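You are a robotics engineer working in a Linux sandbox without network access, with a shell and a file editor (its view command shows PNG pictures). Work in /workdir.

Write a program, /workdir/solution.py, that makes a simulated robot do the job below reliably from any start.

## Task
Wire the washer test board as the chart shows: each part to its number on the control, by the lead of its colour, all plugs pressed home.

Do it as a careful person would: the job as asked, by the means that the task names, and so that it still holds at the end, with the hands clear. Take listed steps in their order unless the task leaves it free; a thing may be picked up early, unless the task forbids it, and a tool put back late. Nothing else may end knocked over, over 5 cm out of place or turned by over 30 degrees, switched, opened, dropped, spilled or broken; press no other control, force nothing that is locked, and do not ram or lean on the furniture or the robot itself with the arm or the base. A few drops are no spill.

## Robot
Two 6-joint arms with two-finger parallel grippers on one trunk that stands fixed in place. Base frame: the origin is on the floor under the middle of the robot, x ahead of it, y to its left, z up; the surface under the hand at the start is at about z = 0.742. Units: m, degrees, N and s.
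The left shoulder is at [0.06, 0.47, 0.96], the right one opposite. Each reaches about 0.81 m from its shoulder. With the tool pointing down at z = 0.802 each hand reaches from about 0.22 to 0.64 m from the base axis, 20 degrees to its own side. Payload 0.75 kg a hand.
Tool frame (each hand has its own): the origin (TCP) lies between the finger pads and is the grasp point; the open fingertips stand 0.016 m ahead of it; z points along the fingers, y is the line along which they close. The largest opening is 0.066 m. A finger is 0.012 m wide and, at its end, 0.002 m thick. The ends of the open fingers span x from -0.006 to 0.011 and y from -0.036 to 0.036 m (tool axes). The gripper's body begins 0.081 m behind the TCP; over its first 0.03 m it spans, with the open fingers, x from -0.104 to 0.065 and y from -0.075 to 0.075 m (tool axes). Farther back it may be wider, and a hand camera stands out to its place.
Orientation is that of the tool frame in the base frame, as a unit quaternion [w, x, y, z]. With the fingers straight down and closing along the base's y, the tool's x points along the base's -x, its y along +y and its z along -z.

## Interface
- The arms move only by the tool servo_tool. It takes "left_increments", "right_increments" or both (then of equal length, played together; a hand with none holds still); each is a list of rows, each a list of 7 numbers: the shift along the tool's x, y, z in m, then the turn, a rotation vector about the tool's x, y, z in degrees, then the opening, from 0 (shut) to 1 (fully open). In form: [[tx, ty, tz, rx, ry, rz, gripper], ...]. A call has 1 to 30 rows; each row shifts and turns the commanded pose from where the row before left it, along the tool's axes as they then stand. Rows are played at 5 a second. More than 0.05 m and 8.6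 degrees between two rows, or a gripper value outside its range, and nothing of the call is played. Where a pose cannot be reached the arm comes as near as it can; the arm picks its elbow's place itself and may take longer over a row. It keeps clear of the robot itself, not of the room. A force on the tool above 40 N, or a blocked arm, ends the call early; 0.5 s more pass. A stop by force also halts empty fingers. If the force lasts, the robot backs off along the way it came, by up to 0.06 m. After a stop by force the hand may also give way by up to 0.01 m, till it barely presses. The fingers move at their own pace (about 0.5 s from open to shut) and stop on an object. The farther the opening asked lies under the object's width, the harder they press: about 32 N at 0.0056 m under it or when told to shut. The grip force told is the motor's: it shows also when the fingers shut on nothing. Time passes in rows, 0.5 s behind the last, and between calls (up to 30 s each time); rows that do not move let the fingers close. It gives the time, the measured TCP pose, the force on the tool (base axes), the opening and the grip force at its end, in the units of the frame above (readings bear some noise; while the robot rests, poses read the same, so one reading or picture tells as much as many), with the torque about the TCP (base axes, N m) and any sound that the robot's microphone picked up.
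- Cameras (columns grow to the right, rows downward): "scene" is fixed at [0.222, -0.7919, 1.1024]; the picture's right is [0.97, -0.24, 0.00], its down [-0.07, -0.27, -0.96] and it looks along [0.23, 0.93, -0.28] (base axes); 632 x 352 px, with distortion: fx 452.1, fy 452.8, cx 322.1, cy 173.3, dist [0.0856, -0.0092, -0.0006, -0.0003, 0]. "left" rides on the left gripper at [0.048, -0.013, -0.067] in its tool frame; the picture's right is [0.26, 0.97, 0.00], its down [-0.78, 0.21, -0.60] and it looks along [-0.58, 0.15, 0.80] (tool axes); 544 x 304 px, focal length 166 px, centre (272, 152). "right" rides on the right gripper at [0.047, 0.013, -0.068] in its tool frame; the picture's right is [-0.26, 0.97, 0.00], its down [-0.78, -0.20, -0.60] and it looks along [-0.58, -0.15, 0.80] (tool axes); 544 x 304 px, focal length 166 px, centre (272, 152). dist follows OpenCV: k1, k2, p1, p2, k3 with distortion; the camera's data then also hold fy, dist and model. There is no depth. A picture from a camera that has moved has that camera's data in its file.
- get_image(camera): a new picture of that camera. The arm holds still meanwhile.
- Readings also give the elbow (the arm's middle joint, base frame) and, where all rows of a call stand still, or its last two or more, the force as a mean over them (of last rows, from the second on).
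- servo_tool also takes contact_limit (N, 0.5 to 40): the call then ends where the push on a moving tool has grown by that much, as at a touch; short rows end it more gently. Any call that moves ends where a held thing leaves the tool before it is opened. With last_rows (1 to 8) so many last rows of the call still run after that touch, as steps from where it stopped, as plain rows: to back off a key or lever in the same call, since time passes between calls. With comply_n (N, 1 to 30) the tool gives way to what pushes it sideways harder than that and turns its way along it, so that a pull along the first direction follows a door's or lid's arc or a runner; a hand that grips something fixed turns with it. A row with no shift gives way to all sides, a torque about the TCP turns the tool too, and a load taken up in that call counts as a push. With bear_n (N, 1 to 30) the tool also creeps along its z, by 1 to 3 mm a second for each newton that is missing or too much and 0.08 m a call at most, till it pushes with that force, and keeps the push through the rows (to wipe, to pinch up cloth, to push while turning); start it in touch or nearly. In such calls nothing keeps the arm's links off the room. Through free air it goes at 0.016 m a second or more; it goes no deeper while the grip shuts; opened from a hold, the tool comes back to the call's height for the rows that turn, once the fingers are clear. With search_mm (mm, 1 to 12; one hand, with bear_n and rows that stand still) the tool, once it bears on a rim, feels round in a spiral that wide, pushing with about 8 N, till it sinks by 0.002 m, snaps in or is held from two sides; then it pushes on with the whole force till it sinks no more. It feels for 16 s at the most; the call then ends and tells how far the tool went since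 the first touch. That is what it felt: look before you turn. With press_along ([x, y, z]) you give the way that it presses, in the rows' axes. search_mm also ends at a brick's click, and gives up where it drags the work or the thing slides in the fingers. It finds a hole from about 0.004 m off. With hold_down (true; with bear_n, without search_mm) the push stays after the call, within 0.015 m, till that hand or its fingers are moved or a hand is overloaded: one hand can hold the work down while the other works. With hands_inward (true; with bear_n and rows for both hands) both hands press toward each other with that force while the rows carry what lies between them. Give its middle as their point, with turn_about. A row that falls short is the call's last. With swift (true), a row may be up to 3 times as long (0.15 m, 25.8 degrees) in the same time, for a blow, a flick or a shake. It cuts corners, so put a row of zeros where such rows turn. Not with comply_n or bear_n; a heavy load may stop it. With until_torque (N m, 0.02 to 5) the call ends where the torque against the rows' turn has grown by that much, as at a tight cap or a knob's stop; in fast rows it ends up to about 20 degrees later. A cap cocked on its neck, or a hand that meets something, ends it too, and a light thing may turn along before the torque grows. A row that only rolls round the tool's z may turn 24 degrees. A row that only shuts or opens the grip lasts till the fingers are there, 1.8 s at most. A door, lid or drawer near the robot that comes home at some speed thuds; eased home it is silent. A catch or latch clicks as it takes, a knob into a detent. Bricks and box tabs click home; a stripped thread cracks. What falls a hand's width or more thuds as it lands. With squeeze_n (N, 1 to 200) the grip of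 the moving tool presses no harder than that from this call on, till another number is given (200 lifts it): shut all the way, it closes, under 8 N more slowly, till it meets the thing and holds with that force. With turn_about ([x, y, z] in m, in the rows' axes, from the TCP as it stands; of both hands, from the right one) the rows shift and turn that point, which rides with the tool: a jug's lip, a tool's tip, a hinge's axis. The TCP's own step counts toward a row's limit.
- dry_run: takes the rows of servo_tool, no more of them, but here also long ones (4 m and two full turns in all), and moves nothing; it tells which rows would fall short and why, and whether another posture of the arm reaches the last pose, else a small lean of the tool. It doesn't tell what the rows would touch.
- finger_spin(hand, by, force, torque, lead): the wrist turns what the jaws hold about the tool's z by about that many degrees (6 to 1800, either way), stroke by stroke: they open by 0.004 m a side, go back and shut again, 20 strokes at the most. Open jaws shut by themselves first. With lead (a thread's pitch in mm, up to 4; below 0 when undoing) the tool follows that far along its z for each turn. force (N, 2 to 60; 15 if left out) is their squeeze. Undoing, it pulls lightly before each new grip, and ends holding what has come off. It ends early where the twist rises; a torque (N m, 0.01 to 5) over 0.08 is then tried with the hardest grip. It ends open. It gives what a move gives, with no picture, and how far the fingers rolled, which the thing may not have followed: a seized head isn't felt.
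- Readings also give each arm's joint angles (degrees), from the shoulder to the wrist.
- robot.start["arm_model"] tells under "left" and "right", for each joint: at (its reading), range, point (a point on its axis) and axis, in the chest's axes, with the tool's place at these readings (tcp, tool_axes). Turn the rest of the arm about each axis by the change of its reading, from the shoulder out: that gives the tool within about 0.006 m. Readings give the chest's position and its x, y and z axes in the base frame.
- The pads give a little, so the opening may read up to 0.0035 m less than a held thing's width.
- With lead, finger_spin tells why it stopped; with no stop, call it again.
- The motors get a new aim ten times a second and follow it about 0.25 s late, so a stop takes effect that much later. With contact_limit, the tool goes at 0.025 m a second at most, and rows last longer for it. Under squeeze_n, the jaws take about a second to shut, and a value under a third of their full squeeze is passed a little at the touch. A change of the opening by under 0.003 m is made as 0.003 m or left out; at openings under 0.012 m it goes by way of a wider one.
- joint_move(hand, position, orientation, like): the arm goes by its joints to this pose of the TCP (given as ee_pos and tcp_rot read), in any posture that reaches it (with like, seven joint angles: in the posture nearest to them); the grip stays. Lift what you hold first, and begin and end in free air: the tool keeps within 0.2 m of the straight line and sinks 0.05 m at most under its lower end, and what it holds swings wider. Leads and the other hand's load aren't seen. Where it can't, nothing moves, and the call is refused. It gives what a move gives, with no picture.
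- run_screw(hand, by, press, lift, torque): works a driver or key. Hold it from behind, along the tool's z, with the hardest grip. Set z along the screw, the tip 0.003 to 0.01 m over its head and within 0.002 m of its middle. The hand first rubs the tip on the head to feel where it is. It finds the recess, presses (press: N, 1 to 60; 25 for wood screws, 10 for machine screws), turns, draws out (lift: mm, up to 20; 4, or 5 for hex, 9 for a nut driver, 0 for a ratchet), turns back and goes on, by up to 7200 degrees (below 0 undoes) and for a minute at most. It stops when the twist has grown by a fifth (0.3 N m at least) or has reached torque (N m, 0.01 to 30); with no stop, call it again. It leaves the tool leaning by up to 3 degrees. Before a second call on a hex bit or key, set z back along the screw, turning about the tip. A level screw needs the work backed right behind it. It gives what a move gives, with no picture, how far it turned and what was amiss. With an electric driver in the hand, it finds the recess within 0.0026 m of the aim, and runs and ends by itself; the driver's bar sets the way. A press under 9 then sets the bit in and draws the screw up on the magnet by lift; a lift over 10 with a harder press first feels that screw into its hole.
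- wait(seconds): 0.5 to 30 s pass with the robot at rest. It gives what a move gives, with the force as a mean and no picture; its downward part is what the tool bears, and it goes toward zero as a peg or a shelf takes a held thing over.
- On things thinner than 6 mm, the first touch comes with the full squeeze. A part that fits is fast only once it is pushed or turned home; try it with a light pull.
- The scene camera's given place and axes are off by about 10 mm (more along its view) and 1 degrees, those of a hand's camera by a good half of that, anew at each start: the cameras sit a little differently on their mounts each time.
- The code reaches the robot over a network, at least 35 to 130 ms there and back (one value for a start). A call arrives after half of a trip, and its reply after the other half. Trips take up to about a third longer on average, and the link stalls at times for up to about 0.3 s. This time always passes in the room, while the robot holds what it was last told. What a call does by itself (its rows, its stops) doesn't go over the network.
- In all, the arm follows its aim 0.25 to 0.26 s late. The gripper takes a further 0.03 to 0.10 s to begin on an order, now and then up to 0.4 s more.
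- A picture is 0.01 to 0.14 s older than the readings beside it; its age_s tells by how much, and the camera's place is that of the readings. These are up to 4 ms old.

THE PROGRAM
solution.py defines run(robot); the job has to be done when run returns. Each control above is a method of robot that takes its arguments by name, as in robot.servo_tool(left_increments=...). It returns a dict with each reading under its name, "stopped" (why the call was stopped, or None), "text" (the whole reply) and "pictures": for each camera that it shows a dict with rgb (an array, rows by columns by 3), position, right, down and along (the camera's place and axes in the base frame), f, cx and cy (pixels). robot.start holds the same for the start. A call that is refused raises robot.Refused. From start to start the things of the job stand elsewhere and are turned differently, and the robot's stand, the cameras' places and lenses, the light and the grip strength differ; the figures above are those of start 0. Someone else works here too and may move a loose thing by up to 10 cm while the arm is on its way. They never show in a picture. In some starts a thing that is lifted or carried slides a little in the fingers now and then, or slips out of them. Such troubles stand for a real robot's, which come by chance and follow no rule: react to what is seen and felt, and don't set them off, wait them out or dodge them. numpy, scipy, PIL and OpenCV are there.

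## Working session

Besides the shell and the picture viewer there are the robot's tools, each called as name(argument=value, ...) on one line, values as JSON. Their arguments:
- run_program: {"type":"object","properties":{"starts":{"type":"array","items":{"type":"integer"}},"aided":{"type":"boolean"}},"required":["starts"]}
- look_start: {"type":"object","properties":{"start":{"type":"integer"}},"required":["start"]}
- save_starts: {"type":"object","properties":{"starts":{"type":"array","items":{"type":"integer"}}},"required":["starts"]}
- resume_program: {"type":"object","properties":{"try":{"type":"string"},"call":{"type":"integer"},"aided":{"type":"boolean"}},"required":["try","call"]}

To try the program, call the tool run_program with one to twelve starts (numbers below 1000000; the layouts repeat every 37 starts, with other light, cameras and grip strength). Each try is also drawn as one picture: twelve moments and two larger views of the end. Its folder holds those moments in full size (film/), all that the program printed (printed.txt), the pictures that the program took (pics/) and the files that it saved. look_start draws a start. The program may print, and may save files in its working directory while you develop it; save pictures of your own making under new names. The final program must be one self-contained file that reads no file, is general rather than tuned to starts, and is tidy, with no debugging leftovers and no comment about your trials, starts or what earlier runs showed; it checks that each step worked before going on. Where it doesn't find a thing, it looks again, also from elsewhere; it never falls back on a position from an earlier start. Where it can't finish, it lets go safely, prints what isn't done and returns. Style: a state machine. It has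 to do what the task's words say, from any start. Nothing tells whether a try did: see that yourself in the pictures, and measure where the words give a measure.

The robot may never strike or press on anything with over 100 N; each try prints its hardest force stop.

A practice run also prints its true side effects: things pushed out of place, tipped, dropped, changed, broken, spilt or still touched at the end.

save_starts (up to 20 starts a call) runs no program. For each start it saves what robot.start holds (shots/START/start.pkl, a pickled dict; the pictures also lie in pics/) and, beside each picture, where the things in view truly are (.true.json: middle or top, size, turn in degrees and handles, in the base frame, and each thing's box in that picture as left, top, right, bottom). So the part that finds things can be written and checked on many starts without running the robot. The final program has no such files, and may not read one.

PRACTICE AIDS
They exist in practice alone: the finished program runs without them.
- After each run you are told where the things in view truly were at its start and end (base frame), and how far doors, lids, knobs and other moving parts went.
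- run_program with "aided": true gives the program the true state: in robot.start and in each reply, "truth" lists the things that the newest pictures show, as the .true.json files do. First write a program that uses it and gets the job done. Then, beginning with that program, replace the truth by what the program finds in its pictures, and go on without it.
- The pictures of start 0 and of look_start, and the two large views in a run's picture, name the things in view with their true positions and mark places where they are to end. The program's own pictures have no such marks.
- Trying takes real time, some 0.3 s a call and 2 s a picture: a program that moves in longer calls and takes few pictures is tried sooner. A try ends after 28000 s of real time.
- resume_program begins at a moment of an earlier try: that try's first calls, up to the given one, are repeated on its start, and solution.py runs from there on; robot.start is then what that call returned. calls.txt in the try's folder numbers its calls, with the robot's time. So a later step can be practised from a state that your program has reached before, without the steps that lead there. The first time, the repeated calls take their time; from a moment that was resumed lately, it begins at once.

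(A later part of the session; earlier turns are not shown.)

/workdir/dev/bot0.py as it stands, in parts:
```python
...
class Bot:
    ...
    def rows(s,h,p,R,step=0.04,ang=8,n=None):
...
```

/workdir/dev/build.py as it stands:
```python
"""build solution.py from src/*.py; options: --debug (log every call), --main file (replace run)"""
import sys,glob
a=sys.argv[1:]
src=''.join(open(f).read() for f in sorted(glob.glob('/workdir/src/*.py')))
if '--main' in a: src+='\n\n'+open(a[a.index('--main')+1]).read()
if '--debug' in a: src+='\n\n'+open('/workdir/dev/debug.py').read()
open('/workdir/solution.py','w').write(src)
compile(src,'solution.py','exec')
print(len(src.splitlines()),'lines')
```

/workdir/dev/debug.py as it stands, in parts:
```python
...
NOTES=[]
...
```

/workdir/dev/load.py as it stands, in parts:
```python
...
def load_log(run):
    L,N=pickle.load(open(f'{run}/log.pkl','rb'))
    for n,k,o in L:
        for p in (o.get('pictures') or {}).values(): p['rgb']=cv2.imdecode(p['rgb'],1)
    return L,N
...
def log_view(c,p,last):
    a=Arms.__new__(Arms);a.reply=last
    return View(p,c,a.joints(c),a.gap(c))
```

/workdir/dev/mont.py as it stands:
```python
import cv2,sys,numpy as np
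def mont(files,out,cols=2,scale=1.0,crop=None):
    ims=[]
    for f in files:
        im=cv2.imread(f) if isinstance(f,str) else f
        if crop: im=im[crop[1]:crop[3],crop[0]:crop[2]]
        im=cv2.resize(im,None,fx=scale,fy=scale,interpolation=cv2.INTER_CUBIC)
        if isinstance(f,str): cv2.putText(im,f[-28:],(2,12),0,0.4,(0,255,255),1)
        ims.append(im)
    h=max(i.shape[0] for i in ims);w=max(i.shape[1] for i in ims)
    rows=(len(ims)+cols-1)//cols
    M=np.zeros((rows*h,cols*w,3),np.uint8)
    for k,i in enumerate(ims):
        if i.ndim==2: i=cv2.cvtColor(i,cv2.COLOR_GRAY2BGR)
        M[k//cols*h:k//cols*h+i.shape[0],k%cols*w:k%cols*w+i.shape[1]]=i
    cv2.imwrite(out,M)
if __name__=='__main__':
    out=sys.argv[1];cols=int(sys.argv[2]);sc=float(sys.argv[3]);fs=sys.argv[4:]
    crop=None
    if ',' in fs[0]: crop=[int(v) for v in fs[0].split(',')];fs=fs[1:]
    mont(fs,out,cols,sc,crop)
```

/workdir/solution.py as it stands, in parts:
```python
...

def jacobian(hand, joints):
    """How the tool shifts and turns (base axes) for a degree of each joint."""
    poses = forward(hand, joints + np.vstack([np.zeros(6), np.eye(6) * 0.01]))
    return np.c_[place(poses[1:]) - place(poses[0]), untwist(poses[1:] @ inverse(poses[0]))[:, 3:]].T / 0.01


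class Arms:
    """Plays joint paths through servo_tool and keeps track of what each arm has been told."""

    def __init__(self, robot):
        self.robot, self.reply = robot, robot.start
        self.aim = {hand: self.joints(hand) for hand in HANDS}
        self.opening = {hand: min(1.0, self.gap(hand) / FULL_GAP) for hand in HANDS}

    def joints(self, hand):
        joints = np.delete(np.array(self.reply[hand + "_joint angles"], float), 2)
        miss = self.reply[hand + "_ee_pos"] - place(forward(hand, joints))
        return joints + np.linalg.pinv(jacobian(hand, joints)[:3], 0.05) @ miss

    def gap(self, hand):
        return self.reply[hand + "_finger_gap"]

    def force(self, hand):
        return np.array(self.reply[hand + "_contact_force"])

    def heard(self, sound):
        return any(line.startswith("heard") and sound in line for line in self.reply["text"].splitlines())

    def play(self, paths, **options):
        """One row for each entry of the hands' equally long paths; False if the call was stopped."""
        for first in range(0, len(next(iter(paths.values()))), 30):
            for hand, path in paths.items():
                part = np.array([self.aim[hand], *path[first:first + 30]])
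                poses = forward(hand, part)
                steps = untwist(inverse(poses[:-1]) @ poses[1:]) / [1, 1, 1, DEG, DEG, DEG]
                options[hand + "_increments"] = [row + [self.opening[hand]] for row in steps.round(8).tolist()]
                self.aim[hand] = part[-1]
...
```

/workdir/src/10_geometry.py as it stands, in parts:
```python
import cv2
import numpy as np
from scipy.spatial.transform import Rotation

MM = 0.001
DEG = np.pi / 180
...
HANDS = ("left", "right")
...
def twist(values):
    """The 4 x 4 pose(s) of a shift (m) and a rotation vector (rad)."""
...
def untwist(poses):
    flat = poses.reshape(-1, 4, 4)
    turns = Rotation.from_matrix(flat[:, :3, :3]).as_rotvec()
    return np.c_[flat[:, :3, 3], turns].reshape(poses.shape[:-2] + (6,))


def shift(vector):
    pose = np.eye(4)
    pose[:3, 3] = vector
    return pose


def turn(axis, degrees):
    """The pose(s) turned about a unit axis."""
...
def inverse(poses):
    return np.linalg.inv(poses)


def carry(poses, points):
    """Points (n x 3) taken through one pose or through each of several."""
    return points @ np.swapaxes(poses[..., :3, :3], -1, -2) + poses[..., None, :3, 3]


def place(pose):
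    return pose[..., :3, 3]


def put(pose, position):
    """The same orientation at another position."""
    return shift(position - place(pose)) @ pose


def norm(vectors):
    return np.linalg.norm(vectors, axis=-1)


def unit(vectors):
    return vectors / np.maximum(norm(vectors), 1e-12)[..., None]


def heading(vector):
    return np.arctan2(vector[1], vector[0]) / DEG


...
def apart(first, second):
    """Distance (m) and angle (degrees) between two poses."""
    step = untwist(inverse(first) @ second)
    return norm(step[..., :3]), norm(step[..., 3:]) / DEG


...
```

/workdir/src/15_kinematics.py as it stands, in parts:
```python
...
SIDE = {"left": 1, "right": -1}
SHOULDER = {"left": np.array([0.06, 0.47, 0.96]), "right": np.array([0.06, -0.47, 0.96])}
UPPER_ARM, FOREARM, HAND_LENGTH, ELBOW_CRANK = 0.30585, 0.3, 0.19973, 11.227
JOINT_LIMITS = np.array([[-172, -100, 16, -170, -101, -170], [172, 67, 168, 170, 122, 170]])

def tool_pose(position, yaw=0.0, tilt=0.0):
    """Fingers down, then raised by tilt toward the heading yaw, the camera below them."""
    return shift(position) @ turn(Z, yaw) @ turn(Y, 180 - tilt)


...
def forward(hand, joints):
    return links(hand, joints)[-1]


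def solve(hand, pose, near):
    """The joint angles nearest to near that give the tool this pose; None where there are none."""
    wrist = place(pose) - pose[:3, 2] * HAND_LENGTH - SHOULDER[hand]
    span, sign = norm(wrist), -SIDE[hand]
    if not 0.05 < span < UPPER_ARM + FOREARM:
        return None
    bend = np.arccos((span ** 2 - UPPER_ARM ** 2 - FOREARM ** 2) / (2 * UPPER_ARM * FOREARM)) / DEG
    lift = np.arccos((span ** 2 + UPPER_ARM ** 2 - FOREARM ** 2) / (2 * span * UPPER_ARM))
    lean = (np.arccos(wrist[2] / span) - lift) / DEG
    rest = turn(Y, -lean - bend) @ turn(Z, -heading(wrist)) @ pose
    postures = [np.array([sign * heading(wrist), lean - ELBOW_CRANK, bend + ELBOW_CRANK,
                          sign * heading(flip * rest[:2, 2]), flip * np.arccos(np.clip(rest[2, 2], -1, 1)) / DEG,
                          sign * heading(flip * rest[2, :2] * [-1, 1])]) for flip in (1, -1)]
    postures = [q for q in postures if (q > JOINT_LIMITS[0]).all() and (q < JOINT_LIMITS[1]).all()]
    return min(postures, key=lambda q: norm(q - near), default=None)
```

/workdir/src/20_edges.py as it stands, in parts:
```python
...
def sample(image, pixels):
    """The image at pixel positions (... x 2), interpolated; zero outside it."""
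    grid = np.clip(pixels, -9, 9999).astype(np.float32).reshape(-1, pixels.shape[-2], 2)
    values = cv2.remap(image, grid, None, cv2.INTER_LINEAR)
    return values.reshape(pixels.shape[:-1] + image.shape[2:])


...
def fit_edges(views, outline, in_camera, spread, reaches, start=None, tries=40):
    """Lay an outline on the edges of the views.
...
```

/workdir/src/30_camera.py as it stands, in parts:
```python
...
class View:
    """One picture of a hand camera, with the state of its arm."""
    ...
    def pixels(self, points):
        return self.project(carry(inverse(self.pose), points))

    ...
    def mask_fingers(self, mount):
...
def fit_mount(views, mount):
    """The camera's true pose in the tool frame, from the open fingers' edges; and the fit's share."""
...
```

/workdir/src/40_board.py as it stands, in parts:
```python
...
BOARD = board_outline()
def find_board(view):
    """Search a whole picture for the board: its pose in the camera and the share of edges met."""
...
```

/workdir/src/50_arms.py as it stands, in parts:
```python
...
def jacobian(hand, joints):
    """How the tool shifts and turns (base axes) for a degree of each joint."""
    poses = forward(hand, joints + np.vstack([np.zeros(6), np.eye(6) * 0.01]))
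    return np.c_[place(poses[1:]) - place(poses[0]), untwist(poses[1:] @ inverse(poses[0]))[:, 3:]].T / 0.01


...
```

View /workdir/view/a.png

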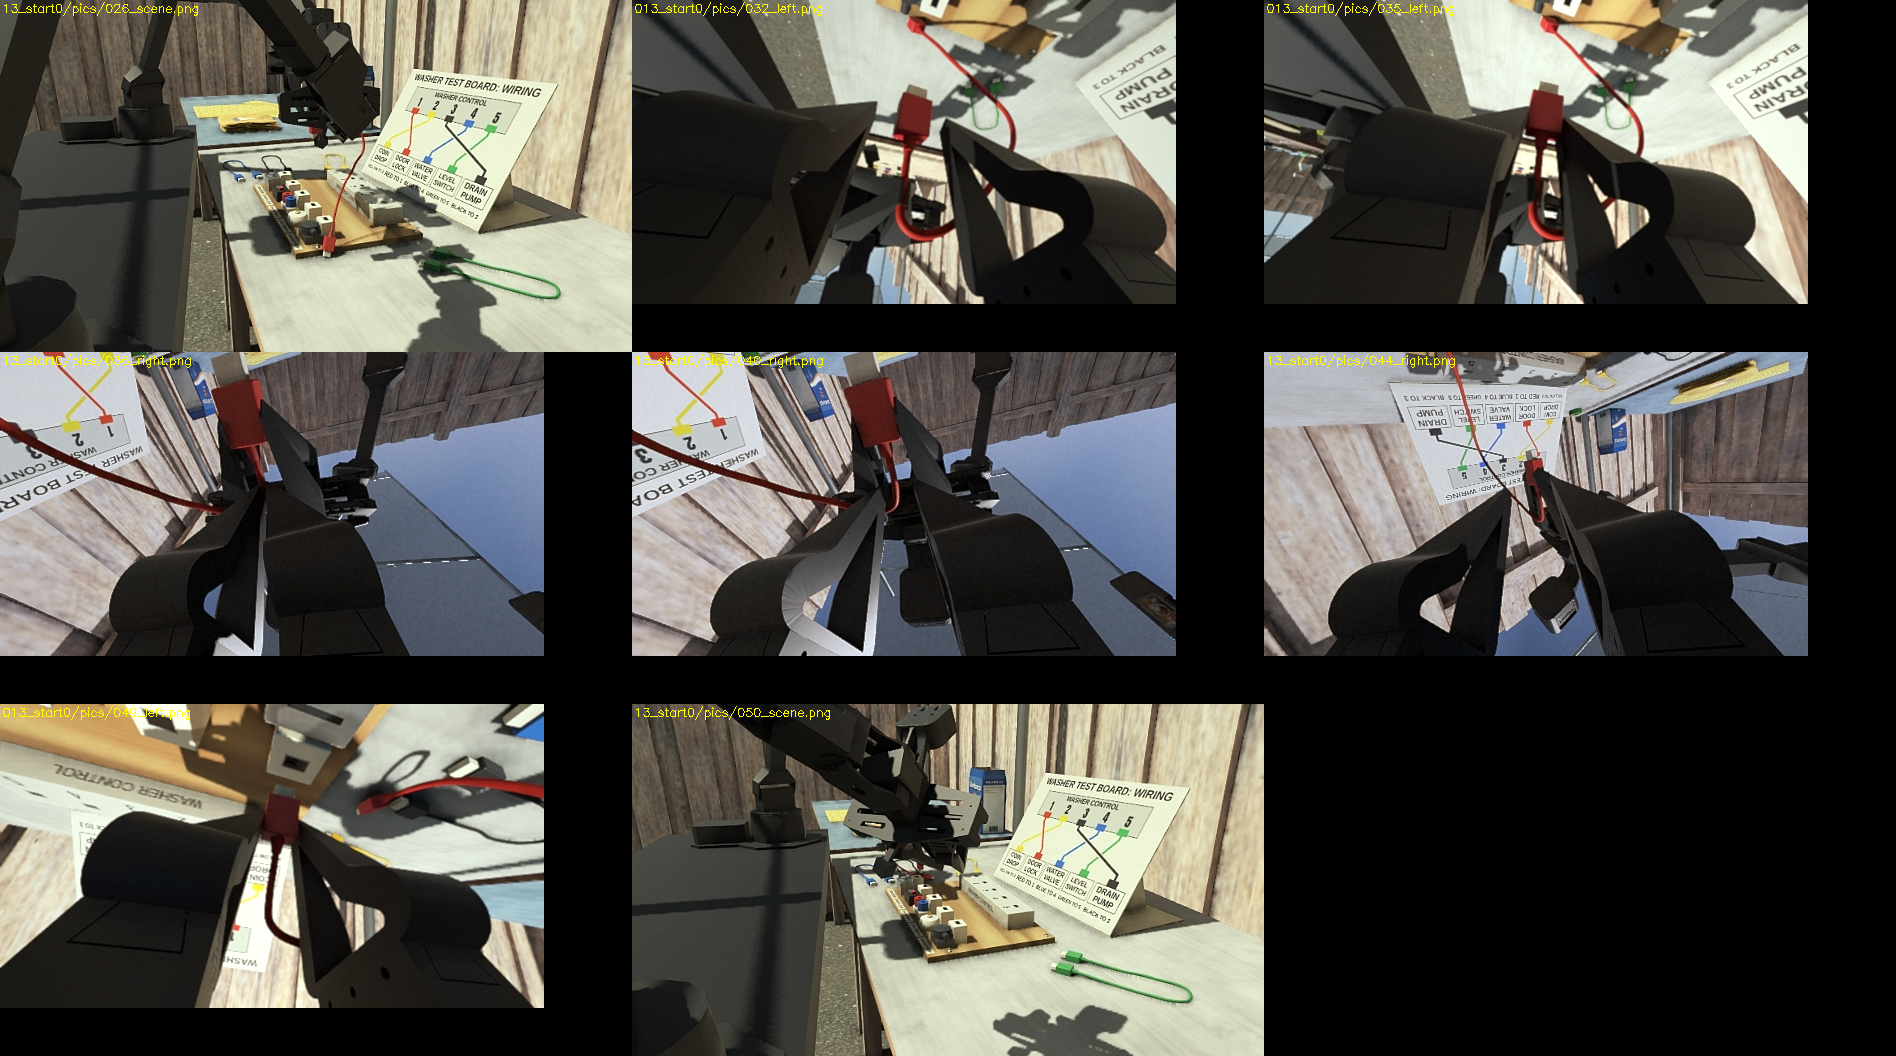

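```bash
cd /workdir; cat dev/bot2.py; grep -n "def fine" -A28 dev/bot1.py; python3 - <<'E'
exec(open('dev/load.py').read())
for s in (2,8):
    L,N=load_log(f'runs/017_start{s}')
    for h,n,q,e in N:
        J=jacobian(h,q)
        print(h,n,q.round());print(np.c_[np.array(e),(np.array(e)@J.T)[:,:3]*1000].round(2))
print(L[5][2]['text'])
E
```

```text
DB=np.array([.28,.65,.42,.15,.12,.25])
class Bot2(Bot):
    def __init__(s,robot):
        super().__init__(robot); s.slack={h:np.zeros(6) for h in SH}
    def q(s,h): 
        q=ik(h,*s.pose(h)); return q if q is not None else q6(s.last[h+'_joint angles'])
    def play(s,h,path,hold=0,**kw):
        q0=s.q(h);c0=ik(h,*s.cmd[h]);sl=s.slack[h]
        super().play(h,path,hold,**kw)
        c=c0;moved=np.zeros(6)
        for P in path:
            c1=ik(h,*P);n=np.clip(sl+c1-c,-DB,DB);moved+=c1-c-(n-sl);sl=n;c=c1
        dq=s.q(h)-q0
        if len(path)<=2: sl=np.where(abs(dq)>.12,np.sign(dq)*DB,np.clip(sl-0*moved,-DB,DB))
        s.slack[h]=sl
    def fine(s,h,p,R,n=4,tol=.001):
        for i in range(n):
            a,A=s.pose(h)
            if np.linalg.norm(a-p)<tol: break
            d=ik(h,p,R)-s.q(h)
            want=np.where(abs(d)>.07,np.sign(d)*DB*.9,s.slack[h]*.5)
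            s.move(h,*fk(h,ik(h,*s.cmd[h])+d+want-s.slack[h]))
KP=np.array([43,265,227,78,37,10.4])
def jac(h,q):
    p,R=fk(h,q);J=np.zeros((6,6))
    for i in range(6):
        a,A=fk(h,q+np.eye(6)[i]*.01);J[:,i]=np.r_[a-p,Rot.from_matrix(A@R.T).as_rotvec()]/np.radians(.01)
    return J
def dq_force(h,q,F): return np.degrees(jac(h,q)[:3].T@F/KP)
def qmove(b,h,q,n=1,**kw):
    a=ik(h,*b.cmd[h]); b.play(h,[fk(h,a+(q-a)*i/n) for i in range(1,n+1)],**kw)
36:    def fine(s,h,p,R,n=3):
37-        for i in range(n):
38-            a,A=s.pose(h)
39-            if np.linalg.norm(a-p)<0.001: break
40-            s.move(h,s.cmd[h][0]+p-a,R@A.T@s.cmd[h][1],step=0.01)
41-    def setgrip(s,h,g,**kw): s.grip[h]=g; s.play(h,[],hold=2,**kw)
42-    def rep(s,h,p,R):
43-        a,A=s.pose(h)
44-        if not s.quiet: print(h[0],'t',s.last['time'],'at',a.round(4),'err',((a-p)*1000).round(1),rv(A@R.T).round(1),'F',s.last[h+'_contact_force'],'gap',s.last[h+'_finger_gap'],'q',q6(s.last[h+'_joint angles']).round(),s.last['stopped'] or '')
45-        known=('time','left_','right_','chest','left j','right j','stopped','stops so')
46-        ex=[l for l in s.last['text'].split('\n') if not l.startswith(known)]
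47-        if ex: print('   >>',ex)
48-        return ex
49-    def pic(s,c,tag=''):
50-        r=s.r.get_image(camera=c); r['tag']=tag; r['cam']=c; r['state']={k:v for k,v in s.last.items() if k not in('pictures','truth')}; s.log.append(r); return r
51-    def truth(s,c,name):
52-        T=[t for t in s.pic(c)['truth'] if t['name']==name]
53-        print('   truth',[{k:v for k,v in t.items() if k not in('name','size','box')} for t in T]); return T
54-    def save(s,name='log.pkl'):
55-        pickle.dump((s.log,s.mv),open(name,'wb'))
left 9 [ 51.  45.  61. -22.  57.  55.]
[[ 0.14 -0.47 -0.66  0.34  0.59 -0.16 -0.28 -2.77  8.1 ]
 [ 0.16 -0.34 -0.55  0.45  0.28 -0.26 -0.69 -3.45  6.2 ]
 [ 0.15 -0.12  0.32 -0.45 -0.25  0.54 -0.53 -0.23  0.01]
 [ 0.11 -0.04  0.65 -0.26  0.34  0.34 -2.62  2.85 -3.52]
 [ 0.11 -0.04 -0.24 -0.16 -0.51  0.14  1.09 -3.03  2.5 ]
 [-0.05 -0.05  0.08  0.05 -0.19 -0.16  0.37 -0.03  0.11]
 [-0.17  0.26 -0.75  0.14  0.29 -0.46  2.38 -0.44  1.41]]
left 12 [ 58.  51.  53. -37.  56.  69.]
[[ 0.31 -0.02 -1.44  0.58  1.02 -1.02 -1.49 -4.33  7.6 ]
 [ 0.32 -0.05 -0.73  0.18  0.24 -0.12 -1.64 -4.3   4.69]
 [-0.08 -0.01 -0.46  0.27  0.6  -0.32  0.64  0.72  2.11]
 [-0.05 -0.02 -0.3   0.07  0.17 -0.22  0.82 -0.18  1.9 ]
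 [ 0.   -0.02  0.21  0.07 -0.03  0.18 -0.58  0.52 -1.2 ]
 [ 0.03  0.15 -0.75  0.28  0.62 -0.72  0.14 -0.78  2.11]
 [ 0.1   0.16 -0.76  0.07  0.41 -0.32  0.24 -1.79  2.6 ]]
right 9 [ 57.  17. 112. -28.  44.  80.]
[[ 0.15 -0.47 -0.46 -0.   -0.1  -0.17  1.37  4.25  5.57]
 [ 0.24 -0.26 -0.62 -0.2  -0.08  0.43  1.68  5.04  4.97]
 [ 0.04 -0.05  0.01 -0.19 -0.06  0.03  0.24  0.32  0.51]
 [-0.05 -0.14  0.17 -0.1  -0.36  0.03  0.34  0.22  0.41]
 [ 0.09 -0.01 -0.01  0.09  0.15  0.03 -0.76  0.02  0.01]
 [ 0.04  0.2  -0.12  0.    0.   -0.07  0.04  0.52 -0.89]
 [-0.11  0.   -0.11  0.29  0.25 -0.37  0.14 -0.58  0.21]]
right 12 [ 45.  42.  67. -11.  63.  54.]
[[-0.39 -0.06 -1.08  0.46  0.33 -0.3   4.75  1.21  6.07]
 [ 0.18 -0.03 -0.51  0.29 -0.11 -0.    0.34  4.06  2.99]
 [-0.02  0.05 -0.16 -0.24  0.25  0.1   0.62 -0.75  0.41]
 [-0.24  0.12 -0.52  0.28  0.4  -0.2   1.73 -0.54  1.31]
 [ 0.19  0.11  0.43 -0.44 -0.25  0.2  -1.37 -0.54 -3.  ]
 [ 0.03  0.01 -0.22 -0.03 -0.09 -0.    0.82  1.15  1.1 ]
 [ 0.02 -0.23  0.17  0.07 -0.32  0.1   0.12  0.85  1.4 ]]
left 9 [ 61.  35.  79. -31.  57.  80.]
[[ 0.15 -0.17 -0.75 -0.15  0.56 -0.45  0.88 -2.54  5.8 ]
 [ 0.18 -0.33 -0.27 -0.44  0.12  0.15  0.57 -2.03  5.1 ]
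 [ 0.04  0.14 -0.15 -0.15  0.15  0.15  0.26 -0.11 -0.28]
 [-0.    0.01  0.04 -0.03  0.05  0.25 -0.04  0.39 -0.28]
 [-0.09  0.03 -0.05  0.07 -0.05 -0.25  0.65  0.09 -0.08]
 [ 0.02  0.01  0.18 -0.15 -0.21  0.05 -0.04  0.09 -0.78]
 [ 0.04 -0.    0.1  -0.05 -0.2   0.05 -0.24 -0.41 -0.38]]
left 12 [ 43.  40.  69. -21.  56.  56.]
[[ 0.1  -0.25 -0.55  0.29  0.37 -0.54  0.24 -2.41  5.19]
 [ 0.33 -0.16 -0.38 -0.21  0.26  0.16 -0.57 -3.01  3.9 ]
 [-0.07 -0.07 -0.   -0.11 -0.39  0.06  1.51 -0.4   1.1 ]
 [-0.24 -0.19  0.22  0.31  0.23 -0.24 -0.18  2.51  0.2 ]
 [ 0.15  0.23 -0.38 -0.1   0.02  0.26  0.32 -2.    0.  ]
 [ 0.04  0.    0.03 -0.1  -0.26 -0.04  0.31 -0.8   0.1 ]
 [-0.04 -0.2   0.41 -0.12 -0.47 -0.04  0.22  0.4   0.1 ]]
right 9 [ 44.  56.  41. -10.  71.  43.]
[[-0.06  0.2  -0.52  0.65  1.1  -0.19 -2.42 -0.57 -0.22]
 [ 0.15 -0.05 -0.32  0.45 -0.08  0.01 -0.92  3.45  2.19]
 [ 0.09  0.09 -0.11 -0.14  0.01  0.01 -0.14  0.55 -0.3 ]
 [ 0.19  0.15 -0.04 -0.24  0.    0.21 -0.93  0.95 -1.3 ]
 [-0.11 -0.04 -0.36  0.26  0.27 -0.19  0.67  0.05  2.2 ]
 [ 0.04 -0.03 -0.25 -0.26  0.28  0.01  0.47 -0.25  1.8 ]
 [-0.06 -0.02 -0.45  0.05  0.17  0.01  1.27  0.46  2.7 ]]
right 12 [ 66.  44.  66. -38.  59.  79.]
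[[-0.06 -0.22 -0.82  0.08  0.72 -0.12  1.71  0.9   6.64]
 [ 0.28 -0.02 -0.92  0.09  0.38 -0.02 -0.98  4.19  5.33]
 [ 0.03  0.27 -0.15  0.19  0.45 -0.32 -0.71 -1.05 -2.36]
 [ 0.05 -0.07 -0.03 -0.12 -0.01 -0.12 -0.02  0.45  1.05]
 [-0.04  0.09 -0.12  0.18  0.02 -0.02  0.08  0.15 -0.55]
 [-0.08  0.12  0.37 -0.21 -0.21 -0.02  0.49 -1.54 -2.95]
 [-0.12  0.11 -0.01  0.19  0.21 -0.32  0.49 -1.45 -1.45]]
time: 12.5
left_ee_pos: [0.4244, 0.1841, 0.9354]
left_tcp_rot: [0.204, 0.146, 0.968, -0.031]
left_contact_force: [0.4, -0.1, 1.9]
left_ft_torque: [0.03, 0.1, -0.04]
left_finger_gap: 0.0175
left_gripper_force: 0.1
left_joint angles: [42.3, 11.1, 0.0, 103.5, -14.0, 44.6, 33.3]
left_elbow: [0.146, 0.3921, 1.2431]
right_ee_pos: [0.3003, -0.3286, 1.0014]
right_tcp_rot: [-0.001, -0.002, 1.0, 0.003]
right_contact_force: [3.9, 3.4, 3.0]
right_ft_torque: [-0.07, 0.01, -0.06]
right_finger_gap: 0.0661
right_gripper_force: 0.1
right_joint angles: [30.2, -13.9, 0.0, 116.3, 0.4, 77.6, 29.9]
right_elbow: [0.0479, -0.4772, 1.266]
left joints allow a turn about the tool's z of: [210.0, -140.0]
chest position: [0.0002, -0.0, 0.96]
chest axes: [[1.0, 0.0, 0.0], [0.0, 1.0, 0.0], [0.0, 0.0, 1.0]]
```

```bash
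cd /workdir; python3 - <<'E'
import re
p='src/10_geometry.py';s=open(p).read()
s=s.replace('''def shift(vector):
    pose = np.eye(4)
    pose[:3, 3] = vector
    return pose
''','''def shift(vectors):
    poses = np.tile(np.eye(4), np.shape(vectors)[:-1] + (1, 1))
    poses[..., :3, 3] = vectors
    return poses
''')
s=s.replace('''def heading(vector):
    return np.arctan2(vector[1], vector[0]) / DEG''','''def heading(vectors):
    return np.arctan2(vectors[..., 1], vectors[..., 0]) / DEG''')
s=s.replace("import numpy as np\n","import numpy as np\nfrom scipy.optimize import least_squares\n")
open(p,'w').write(s)
p='src/15_kinematics.py';s=open(p).read()
s=s.replace("JOINT_LIMITS = np.array([[-172, -100, 16, -170, -101, -170], [172, 67, 168, 170, 122, 170]])","JOINT_LIMITS = np.array([[-60, -70, 16, -165, 12, -167], [120, 66, 160, 165, 120, 167]])")
s=s[:s.index('def solve(')]+'''def jacobian(hand, joints):
    """How the TCP shifts for a degree of each joint."""
    places = place(forward(hand, joints[..., None, :] + np.vstack([np.zeros(6), np.eye(6) * 0.01])))
    return np.swapaxes(places[..., 1:, :] - places[..., :1, :], -1, -2) / 0.01


def solve(hand, poses):
    """The joint angles for these tool poses; a pose out of reach gets a straight elbow."""
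    wrist = place(poses) - poses[..., :3, 2] * HAND_LENGTH - SHOULDER[hand]
    span, sign = np.clip(norm(wrist), 0.05, UPPER_ARM + FOREARM - 1e-6), -SIDE[hand]
    bend = np.arccos((span ** 2 - UPPER_ARM ** 2 - FOREARM ** 2) / (2 * UPPER_ARM * FOREARM)) / DEG
    lift = np.arccos((span ** 2 + UPPER_ARM ** 2 - FOREARM ** 2) / (2 * span * UPPER_ARM))
    lean = (np.arccos(unit(wrist)[..., 2]) - lift) / DEG
    rest = turn(Y, -lean - bend) @ turn(Z, -heading(wrist)) @ poses
    return np.stack([sign * heading(wrist), lean - ELBOW_CRANK, bend + ELBOW_CRANK,
                     sign * heading(rest[..., :2, 2]), np.arccos(np.clip(rest[..., 2, 2], -1, 1)) / DEG,
                     sign * heading(rest[..., 2, :2] * [-1, 1])], -1)


def strain(joints):
    """A cost that grows toward the joints' limits and is infinite beyond them."""
    margins = np.minimum(joints - JOINT_LIMITS[0], JOINT_LIMITS[1] - joints) / [8, 4, 12, 12, 10, 8]
    return np.where(margins.min(-1) > 0, 4 * np.exp(-np.abs(margins)).sum(-1), np.inf)


def straight(hand, start, end):
    """Joint waypoints that keep the TCP on a straight line while the wrist turns evenly."""
    route = np.linspace(start, end, 17)
    line = np.linspace(*place(forward(hand, route[[0, -1]])), 17)
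    inner = route[1:-1]
    for _ in range(8):
        misses = line[1:-1] - place(forward(hand, inner))
        steps = np.linalg.pinv(jacobian(hand, inner)[..., :3], 0.05) @ misses[..., None]
        inner[:, :3] = np.clip(inner[:, :3] + np.clip(steps[..., 0], -12, 12), *JOINT_LIMITS[:, :3])
    return route[1:]
'''
open(p,'w').write(s)
E
cat > src/45_rig.py <<'E'


# ---------------------------------------------------------------- calibration

class Rig:
    """The arms' true geometry and the board's place, as all pictures of the board so far tell them."""

    # For each arm: offsets of the joints' readings, of its foot and of its tool.
    SPREAD = np.array([[1.5, 0.7, 0.7, 3, 2, 2.5], [3 * MM] * 3 + [DEG] * 3, [MM] * 3 + [0.5 * DEG] * 3])

    def __init__(self):
        self.errors = {hand: np.zeros((3, 6)) for hand in HANDS}
        self.sightings = {hand: [] for hand in HANDS}
        self.mount = {}
        self.board = None

    def foot(self, hand):
        return shift(SHOULDER[hand]) @ twist(self.errors[hand][1]) @ shift(-SHOULDER[hand])

    def tool(self, hand, joints):
        """The tool's true pose at these readings."""
        return self.foot(hand) @ forward(hand, joints + self.errors[hand][0]) @ twist(self.errors[hand][2])

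    def joints(self, hand, poses):
        """The readings at which the tool truly has these poses."""
        plain = inverse(self.foot(hand)) @ poses @ inverse(twist(self.errors[hand][2]))
        return solve(hand, plain) - self.errors[hand][0]

    def learn(self, view, rough, spread):
        """Fit the board near its rough pose in the camera and, where it shows well, calibrate by it."""
        fit = fit_edges([view], BOARD, lambda _, values: rough @ twist(values), spread, (10, 5, 3))
        if fit.share < 0.5 or fit.met < 40:
            return False
        doubt = 4 * inverse(fit.information + np.eye(6)) + np.diag([0.4 * MM] * 3 + [0.1 * DEG] * 3) ** 2
        whitening = np.linalg.cholesky(inverse(doubt)).T
        self.sightings[view.hand].append((view.joints, rough @ twist(fit.values), whitening))
        self.adjust()
        return True

    def adjust(self):
        data = {hand: [np.array(part) for part in zip(*rows)] for hand, rows in self.sightings.items() if rows}

        def misses(values):
            self.board = shift(values[:3] * MM) @ turn(Z, values[3])
            self.errors = dict(zip(HANDS, values[4:].reshape(2, 3, 6) * self.SPREAD))
            parts = [values[4:]]
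            for hand, (joints, seen, whitening) in data.items():
                gaps = untwist(inverse(self.board) @ self.tool(hand, joints) @ self.mount[hand] @ seen)
                parts.append((whitening @ gaps[..., None]).ravel())
            return np.concatenate(parts)

        errors = np.array([self.errors[hand] for hand in HANDS]) / self.SPREAD
        start = np.r_[place(self.board) / MM, heading(self.board[:, 0]), errors.ravel()]
        misses(least_squares(misses, start, loss="soft_l1", f_scale=2, ftol=1e-4, max_nfev=30).x)
E
cat > src/50_arms.py <<'E'


# ---------------------------------------------------------------- moving the arms

FULL_GAP = 0.066
DEAD_BAND = np.array([0.28, 0.65, 0.42, 0.15, 0.12, 0.25])


class Arms:
    """Moves the tools to true poses through servo_tool and keeps track of what each arm has been told."""

    def __init__(self, robot, rig):
        self.robot, self.rig, self.reply = robot, rig, robot.start
        self.aim = {hand: self.joints(hand) for hand in HANDS}
        self.slack = {hand: np.zeros(6) for hand in HANDS}
        self.opening = {hand: min(FULL_GAP, self.gap(hand)) for hand in HANDS}

    def joints(self, hand):
        joints = np.delete(np.array(self.reply[hand + "_joint angles"], float), 2)
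        miss = self.reply[hand + "_ee_pos"] - place(forward(hand, joints))
        return joints + np.linalg.pinv(jacobian(hand, joints), 0.05) @ miss

    def pose(self, hand):
        return self.rig.tool(hand, self.joints(hand))

    def gap(self, hand):
        return self.reply[hand + "_finger_gap"]

    def force(self, hand):
        return np.array(self.reply[hand + "_contact_force"])

    def heard(self, sound):
        return any(line.startswith("heard") and sound in line for line in self.reply["text"].splitlines())

    def look(self, hand):
        view = View(self.robot.get_image(camera=hand)["pictures"][hand], hand, self.joints(hand), self.gap(hand))
        if hand in self.rig.mount:
            view.mask_fingers(self.rig.mount[hand])
            view.pose = self.pose(hand) @ self.rig.mount[hand]
        return view

    def play(self, paths, **options):
        """One row for each entry of the hands' equally long joint paths; False if the call was stopped."""
        for first in range(0, len(next(iter(paths.values()))), 30):
            for hand, path in paths.items():
                part = np.array([self.aim[hand], *path[first:first + 30]])
                poses = forward(hand, part)
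                steps = untwist(inverse(poses[:-1]) @ poses[1:]) / [1, 1, 1, DEG, DEG, DEG]
                opening = float(self.opening[hand] / FULL_GAP)
                options[hand + "_increments"] = [row + [opening] for row in steps.round(8).tolist()]
                for step in np.diff(part, axis=0):
                    self.slack[hand] = np.clip(self.slack[hand] + step, -DEAD_BAND, DEAD_BAND)
                self.aim[hand] = part[-1]
            self.reply = self.robot.servo_tool(**options)
            if self.reply["stopped"] or "out of reach" in self.reply["text"]:
                for hand in paths:
                    self.aim[hand], self.slack[hand] = self.joints(hand), np.zeros(6)
                return False
        return True

    def follow(self, routes, pace=1.0, **options):
        """Take the hands together through their joint waypoints, easing in and out."""
        routes = {hand: np.array([self.aim[hand], *route]) for hand, route in routes.items()}
        count = 1
        while True:
            time = np.linspace(0, 1, count + 1)
            time -= np.sin(2 * np.pi * time) / 9
            paths = {hand: np.array([np.interp(time, np.linspace(0, 1, len(route)), angle) for angle in route.T]).T
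                     for hand, route in routes.items()}
            poses = np.array([forward(hand, path) for hand, path in paths.items()])
            shifts, turns = apart(poses[:, :-1], poses[:, 1:])
            swings = np.abs(np.diff(list(paths.values()), axis=1))
            excess = max(shifts.max() / 0.045, turns.max() / 8.2, swings.max() / 10) / pace
            if excess <= 1:
                return self.play({hand: path[1:] for hand, path in paths.items()}, **options)
            count = max(count + 1, int(count * excess))

    def move(self, goals, pace=1.0, **options):
        """Straight to each hand's pose, or through its list of poses, aiming past the joints' friction."""
        routes = {}
        for hand, poses in goals.items():
            now, route = self.joints(hand), [self.aim[hand]]
            lag = self.aim[hand] - self.slack[hand] - now
            for joints in self.rig.joints(hand, np.reshape(poses, (-1, 4, 4))):
                step, now = joints - now, joints
                lag = lag * np.exp(-(norm(step) / 40) ** 2)
                slack = np.where(np.abs(step) > 0.07, 0.9 * DEAD_BAND * np.sign(step), self.slack[hand] / 2)
                route.extend(straight(hand, route[-1], np.clip(joints + lag + slack, *JOINT_LIMITS)))
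            routes[hand] = route[1:]
        return self.follow(routes, pace, **options)

    def settle(self, hand, pose, tolerance=MM, tries=6):
        """Correct the aim till the tool is at the pose; gives what is left of the miss."""
        for _ in range(tries):
            distance, angle = apart(self.pose(hand), pose)
            if distance < tolerance and angle < 1:
                break
            before = self.joints(hand)
            self.move({hand: pose}, 0.3)
            went = self.joints(hand) - before
            self.slack[hand] = np.where(np.abs(went) > 0.12, DEAD_BAND * np.sign(went), self.slack[hand])
        return apart(self.pose(hand), pose)[0]

    def grip(self, hand, gap, **options):
        self.opening[hand] = gap
        self.play({hand: [self.aim[hand]] * 2}, **options)
E
sed -i 's/a=Arms.__new__(Arms);a.reply=last/a=Arms.__new__(Arms);a.reply=last/' dev/load.py
cat > dev/m_collect2.py <<'E'
def aim_camera(mount,eye,target,roll):
    z=unit(target-eye);x=unit(np.cross(z,X+.01*Y));C=np.eye(4);C[:3,:3]=np.c_[x,np.cross(z,x),z];C[:3,3]=eye
    return C@turn(Z,roll)@turn(X,-20)@inverse(mount)
def about(centre,mm,deg):
    """spread of board twist for errors about a centre (board frame)"""
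    S=np.diag([mm*MM]*3+[deg*DEG]*3);S[:3,3:]=np.cross(centre,np.eye(3)).T*deg*DEG;return S
def run(robot):
    rig=Rig();arms=Arms(robot,rig);rng=np.random.default_rng(2)
    first={h:View(robot.start['pictures'][h],h,arms.joints(h),arms.gap(h)) for h in HANDS}
    truth={}
    def keep(r):
        for t in r.get('truth') or []:
            if 'plug' in t['name']: truth[t['name'],tuple(np.round(t['centre'],2))]=t
    keep(robot.start)
    home={h:tool_pose([.30,.33*SIDE[h],1.0]) for h in HANDS}
    arms.move(home)
    for h in HANDS:
        v=arms.look(h);keep(SPY.log[-1][2])
        rig.mount[h],sh=fit_mount([first[h],v],inverse(forward(h,v.joints))@v.pose)
    for h in HANDS:
        arms.opening[h]=.018
        arms.move({h:tool_pose([.35,.05*SIDE[h],1.02])})
        v=arms.look(h);T,sh=find_board(v)
        if rig.board is None: w=untwist(v.pose@T);rig.board=shift(w[:3])@turn(Z,w[5]/DEG)
        rig.learn(v,T,about(np.zeros(3),3,1))
        n=0;out=''
        while n<14:
            if n<4: P=rig.board@tool_pose([rng.uniform(-.03,.1),rng.uniform(-.1,.2)*SIDE[h],rng.uniform(.14,.2)],[-30,-90,-50,25][n]*SIDE[h],rng.uniform(-10,25))
            else:
                P=aim_camera(rig.mount[h],carry(rig.board,rng.uniform([-.1,-.25,.18],[.12,.25,.35])[None])[0],carry(rig.board,np.array([[.06,0,0]]))[0],rng.uniform(-180,180))
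                if P[2,2]<-.6 and n<11: P=tool_pose(place(P),rng.uniform(-140,-30)*SIDE[h],rng.uniform(60,100))@turn(Z,rng.uniform(-180,180))
            q=rig.joints(h,P)
            if strain(q)>2.5 or P[2,3]<rig.board[2,3]+.14+.06*(n>=4) or (n>=4 and (P[2,2]<-.75 or norm(q-arms.joints(h))>rng.uniform(0,1)**8*200+90)): continue
            if (carry(inverse(rig.board)@P,np.array([[0,0,0],[0,0,-.2]]))[:,0]>.15).any():continue
            v.pose=P@rig.mount[h]
            if sample(v.clear,v.pixels(carry(rig.board,BOARD.rows[:,:3]))).mean()<.45: continue
            n+=1
            arms.move({h:[shift([0,0,.06])@arms.pose(h),P] if n==5 else P})
            v=arms.look(h);keep(SPY.log[-1][2])
            ok=rig.learn(v,inverse(v.pose)@rig.board,about(place(inverse(rig.board)@v.pose),4,2))
            if not ok:
                T,sh=find_board(v);ok=2*(sh>.55 and rig.learn(v,T,about(np.zeros(3),3,1)))
            e=arms.joints(h)-q
            out+=f' {ok*1}'+(' E'+str(e.round()) if abs(e).max()>3 else '')+(arms.reply['stopped'] or '')
            if n in(6,9,12):
                es=[apart(arms.pose(h),P)[0]]+[arms.settle(h,P,.0005,1) for i in range(6)]
                out+=str((np.array(es)*1000).round(1))
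        print(h,out)
        arms.move({h:[put(home[h],place(home[h])+.1*Z),home[h]]})
    NOTES.append((rig.mount,rig.errors,rig.sightings,rig.board))
    for h in HANDS:
        arms.opening[h]=.034
        for x in (.27,.40,.52):
            arms.move({h:tool_pose([x,rig.board[1,3]+.27*SIDE[h],rig.board[2,3]+.11],0,20)});arms.look(h);keep(SPY.log[-1][2])
        for t in list(truth.values()):
            c=np.array(t['centre'])
            if (c[1]-rig.board[1,3])*SIDE[h]<0: continue
            C=np.array([shift(c)@turn(Z,t['yaw']-90)@turn(Y,a)@turn(X,b)@tool_pose(.065*Z,s) for a in(0,20) for b in (0,-20,20) for s in (0,180)])
            cost=strain(rig.joints(h,C))+rng.uniform(0,1,len(C))+abs(rig.joints(h,C)[:,5]-arms.joints(h)[5])/200
            if cost.min()<9:
                arms.move({h:C[cost.argmin()]});arms.look(h)
        arms.move({h:home[h]})
E
python3 dev/build.py --main dev/m_collect2.py --debug; python3 - <<'E'
exec(open('/workdir/dev/load.py').read())
rng=np.random.default_rng(0)
q=rng.uniform(*JOINT_LIMITS,(1000,6));q[:,1]=rng.uniform(-10,40,1000);q[:,2]=rng.uniform(30,120,1000)
for h in HANDS: print(np.abs(solve(h,forward(h,q))-q).max())
t=time.time();r=straight('left',q[0],q[1]);print(time.time()-t,place(forward('left',r))[::3])
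E
```

```text
696 lines
4.263256414560601e-13
4.263256414560601e-13
0.003930330276489258 [[0.333 0.189 1.433]
 [0.324 0.157 1.355]
 [0.314 0.125 1.277]
 [0.305 0.094 1.198]
 [0.295 0.062 1.12 ]
 [0.285 0.03  1.041]]
```

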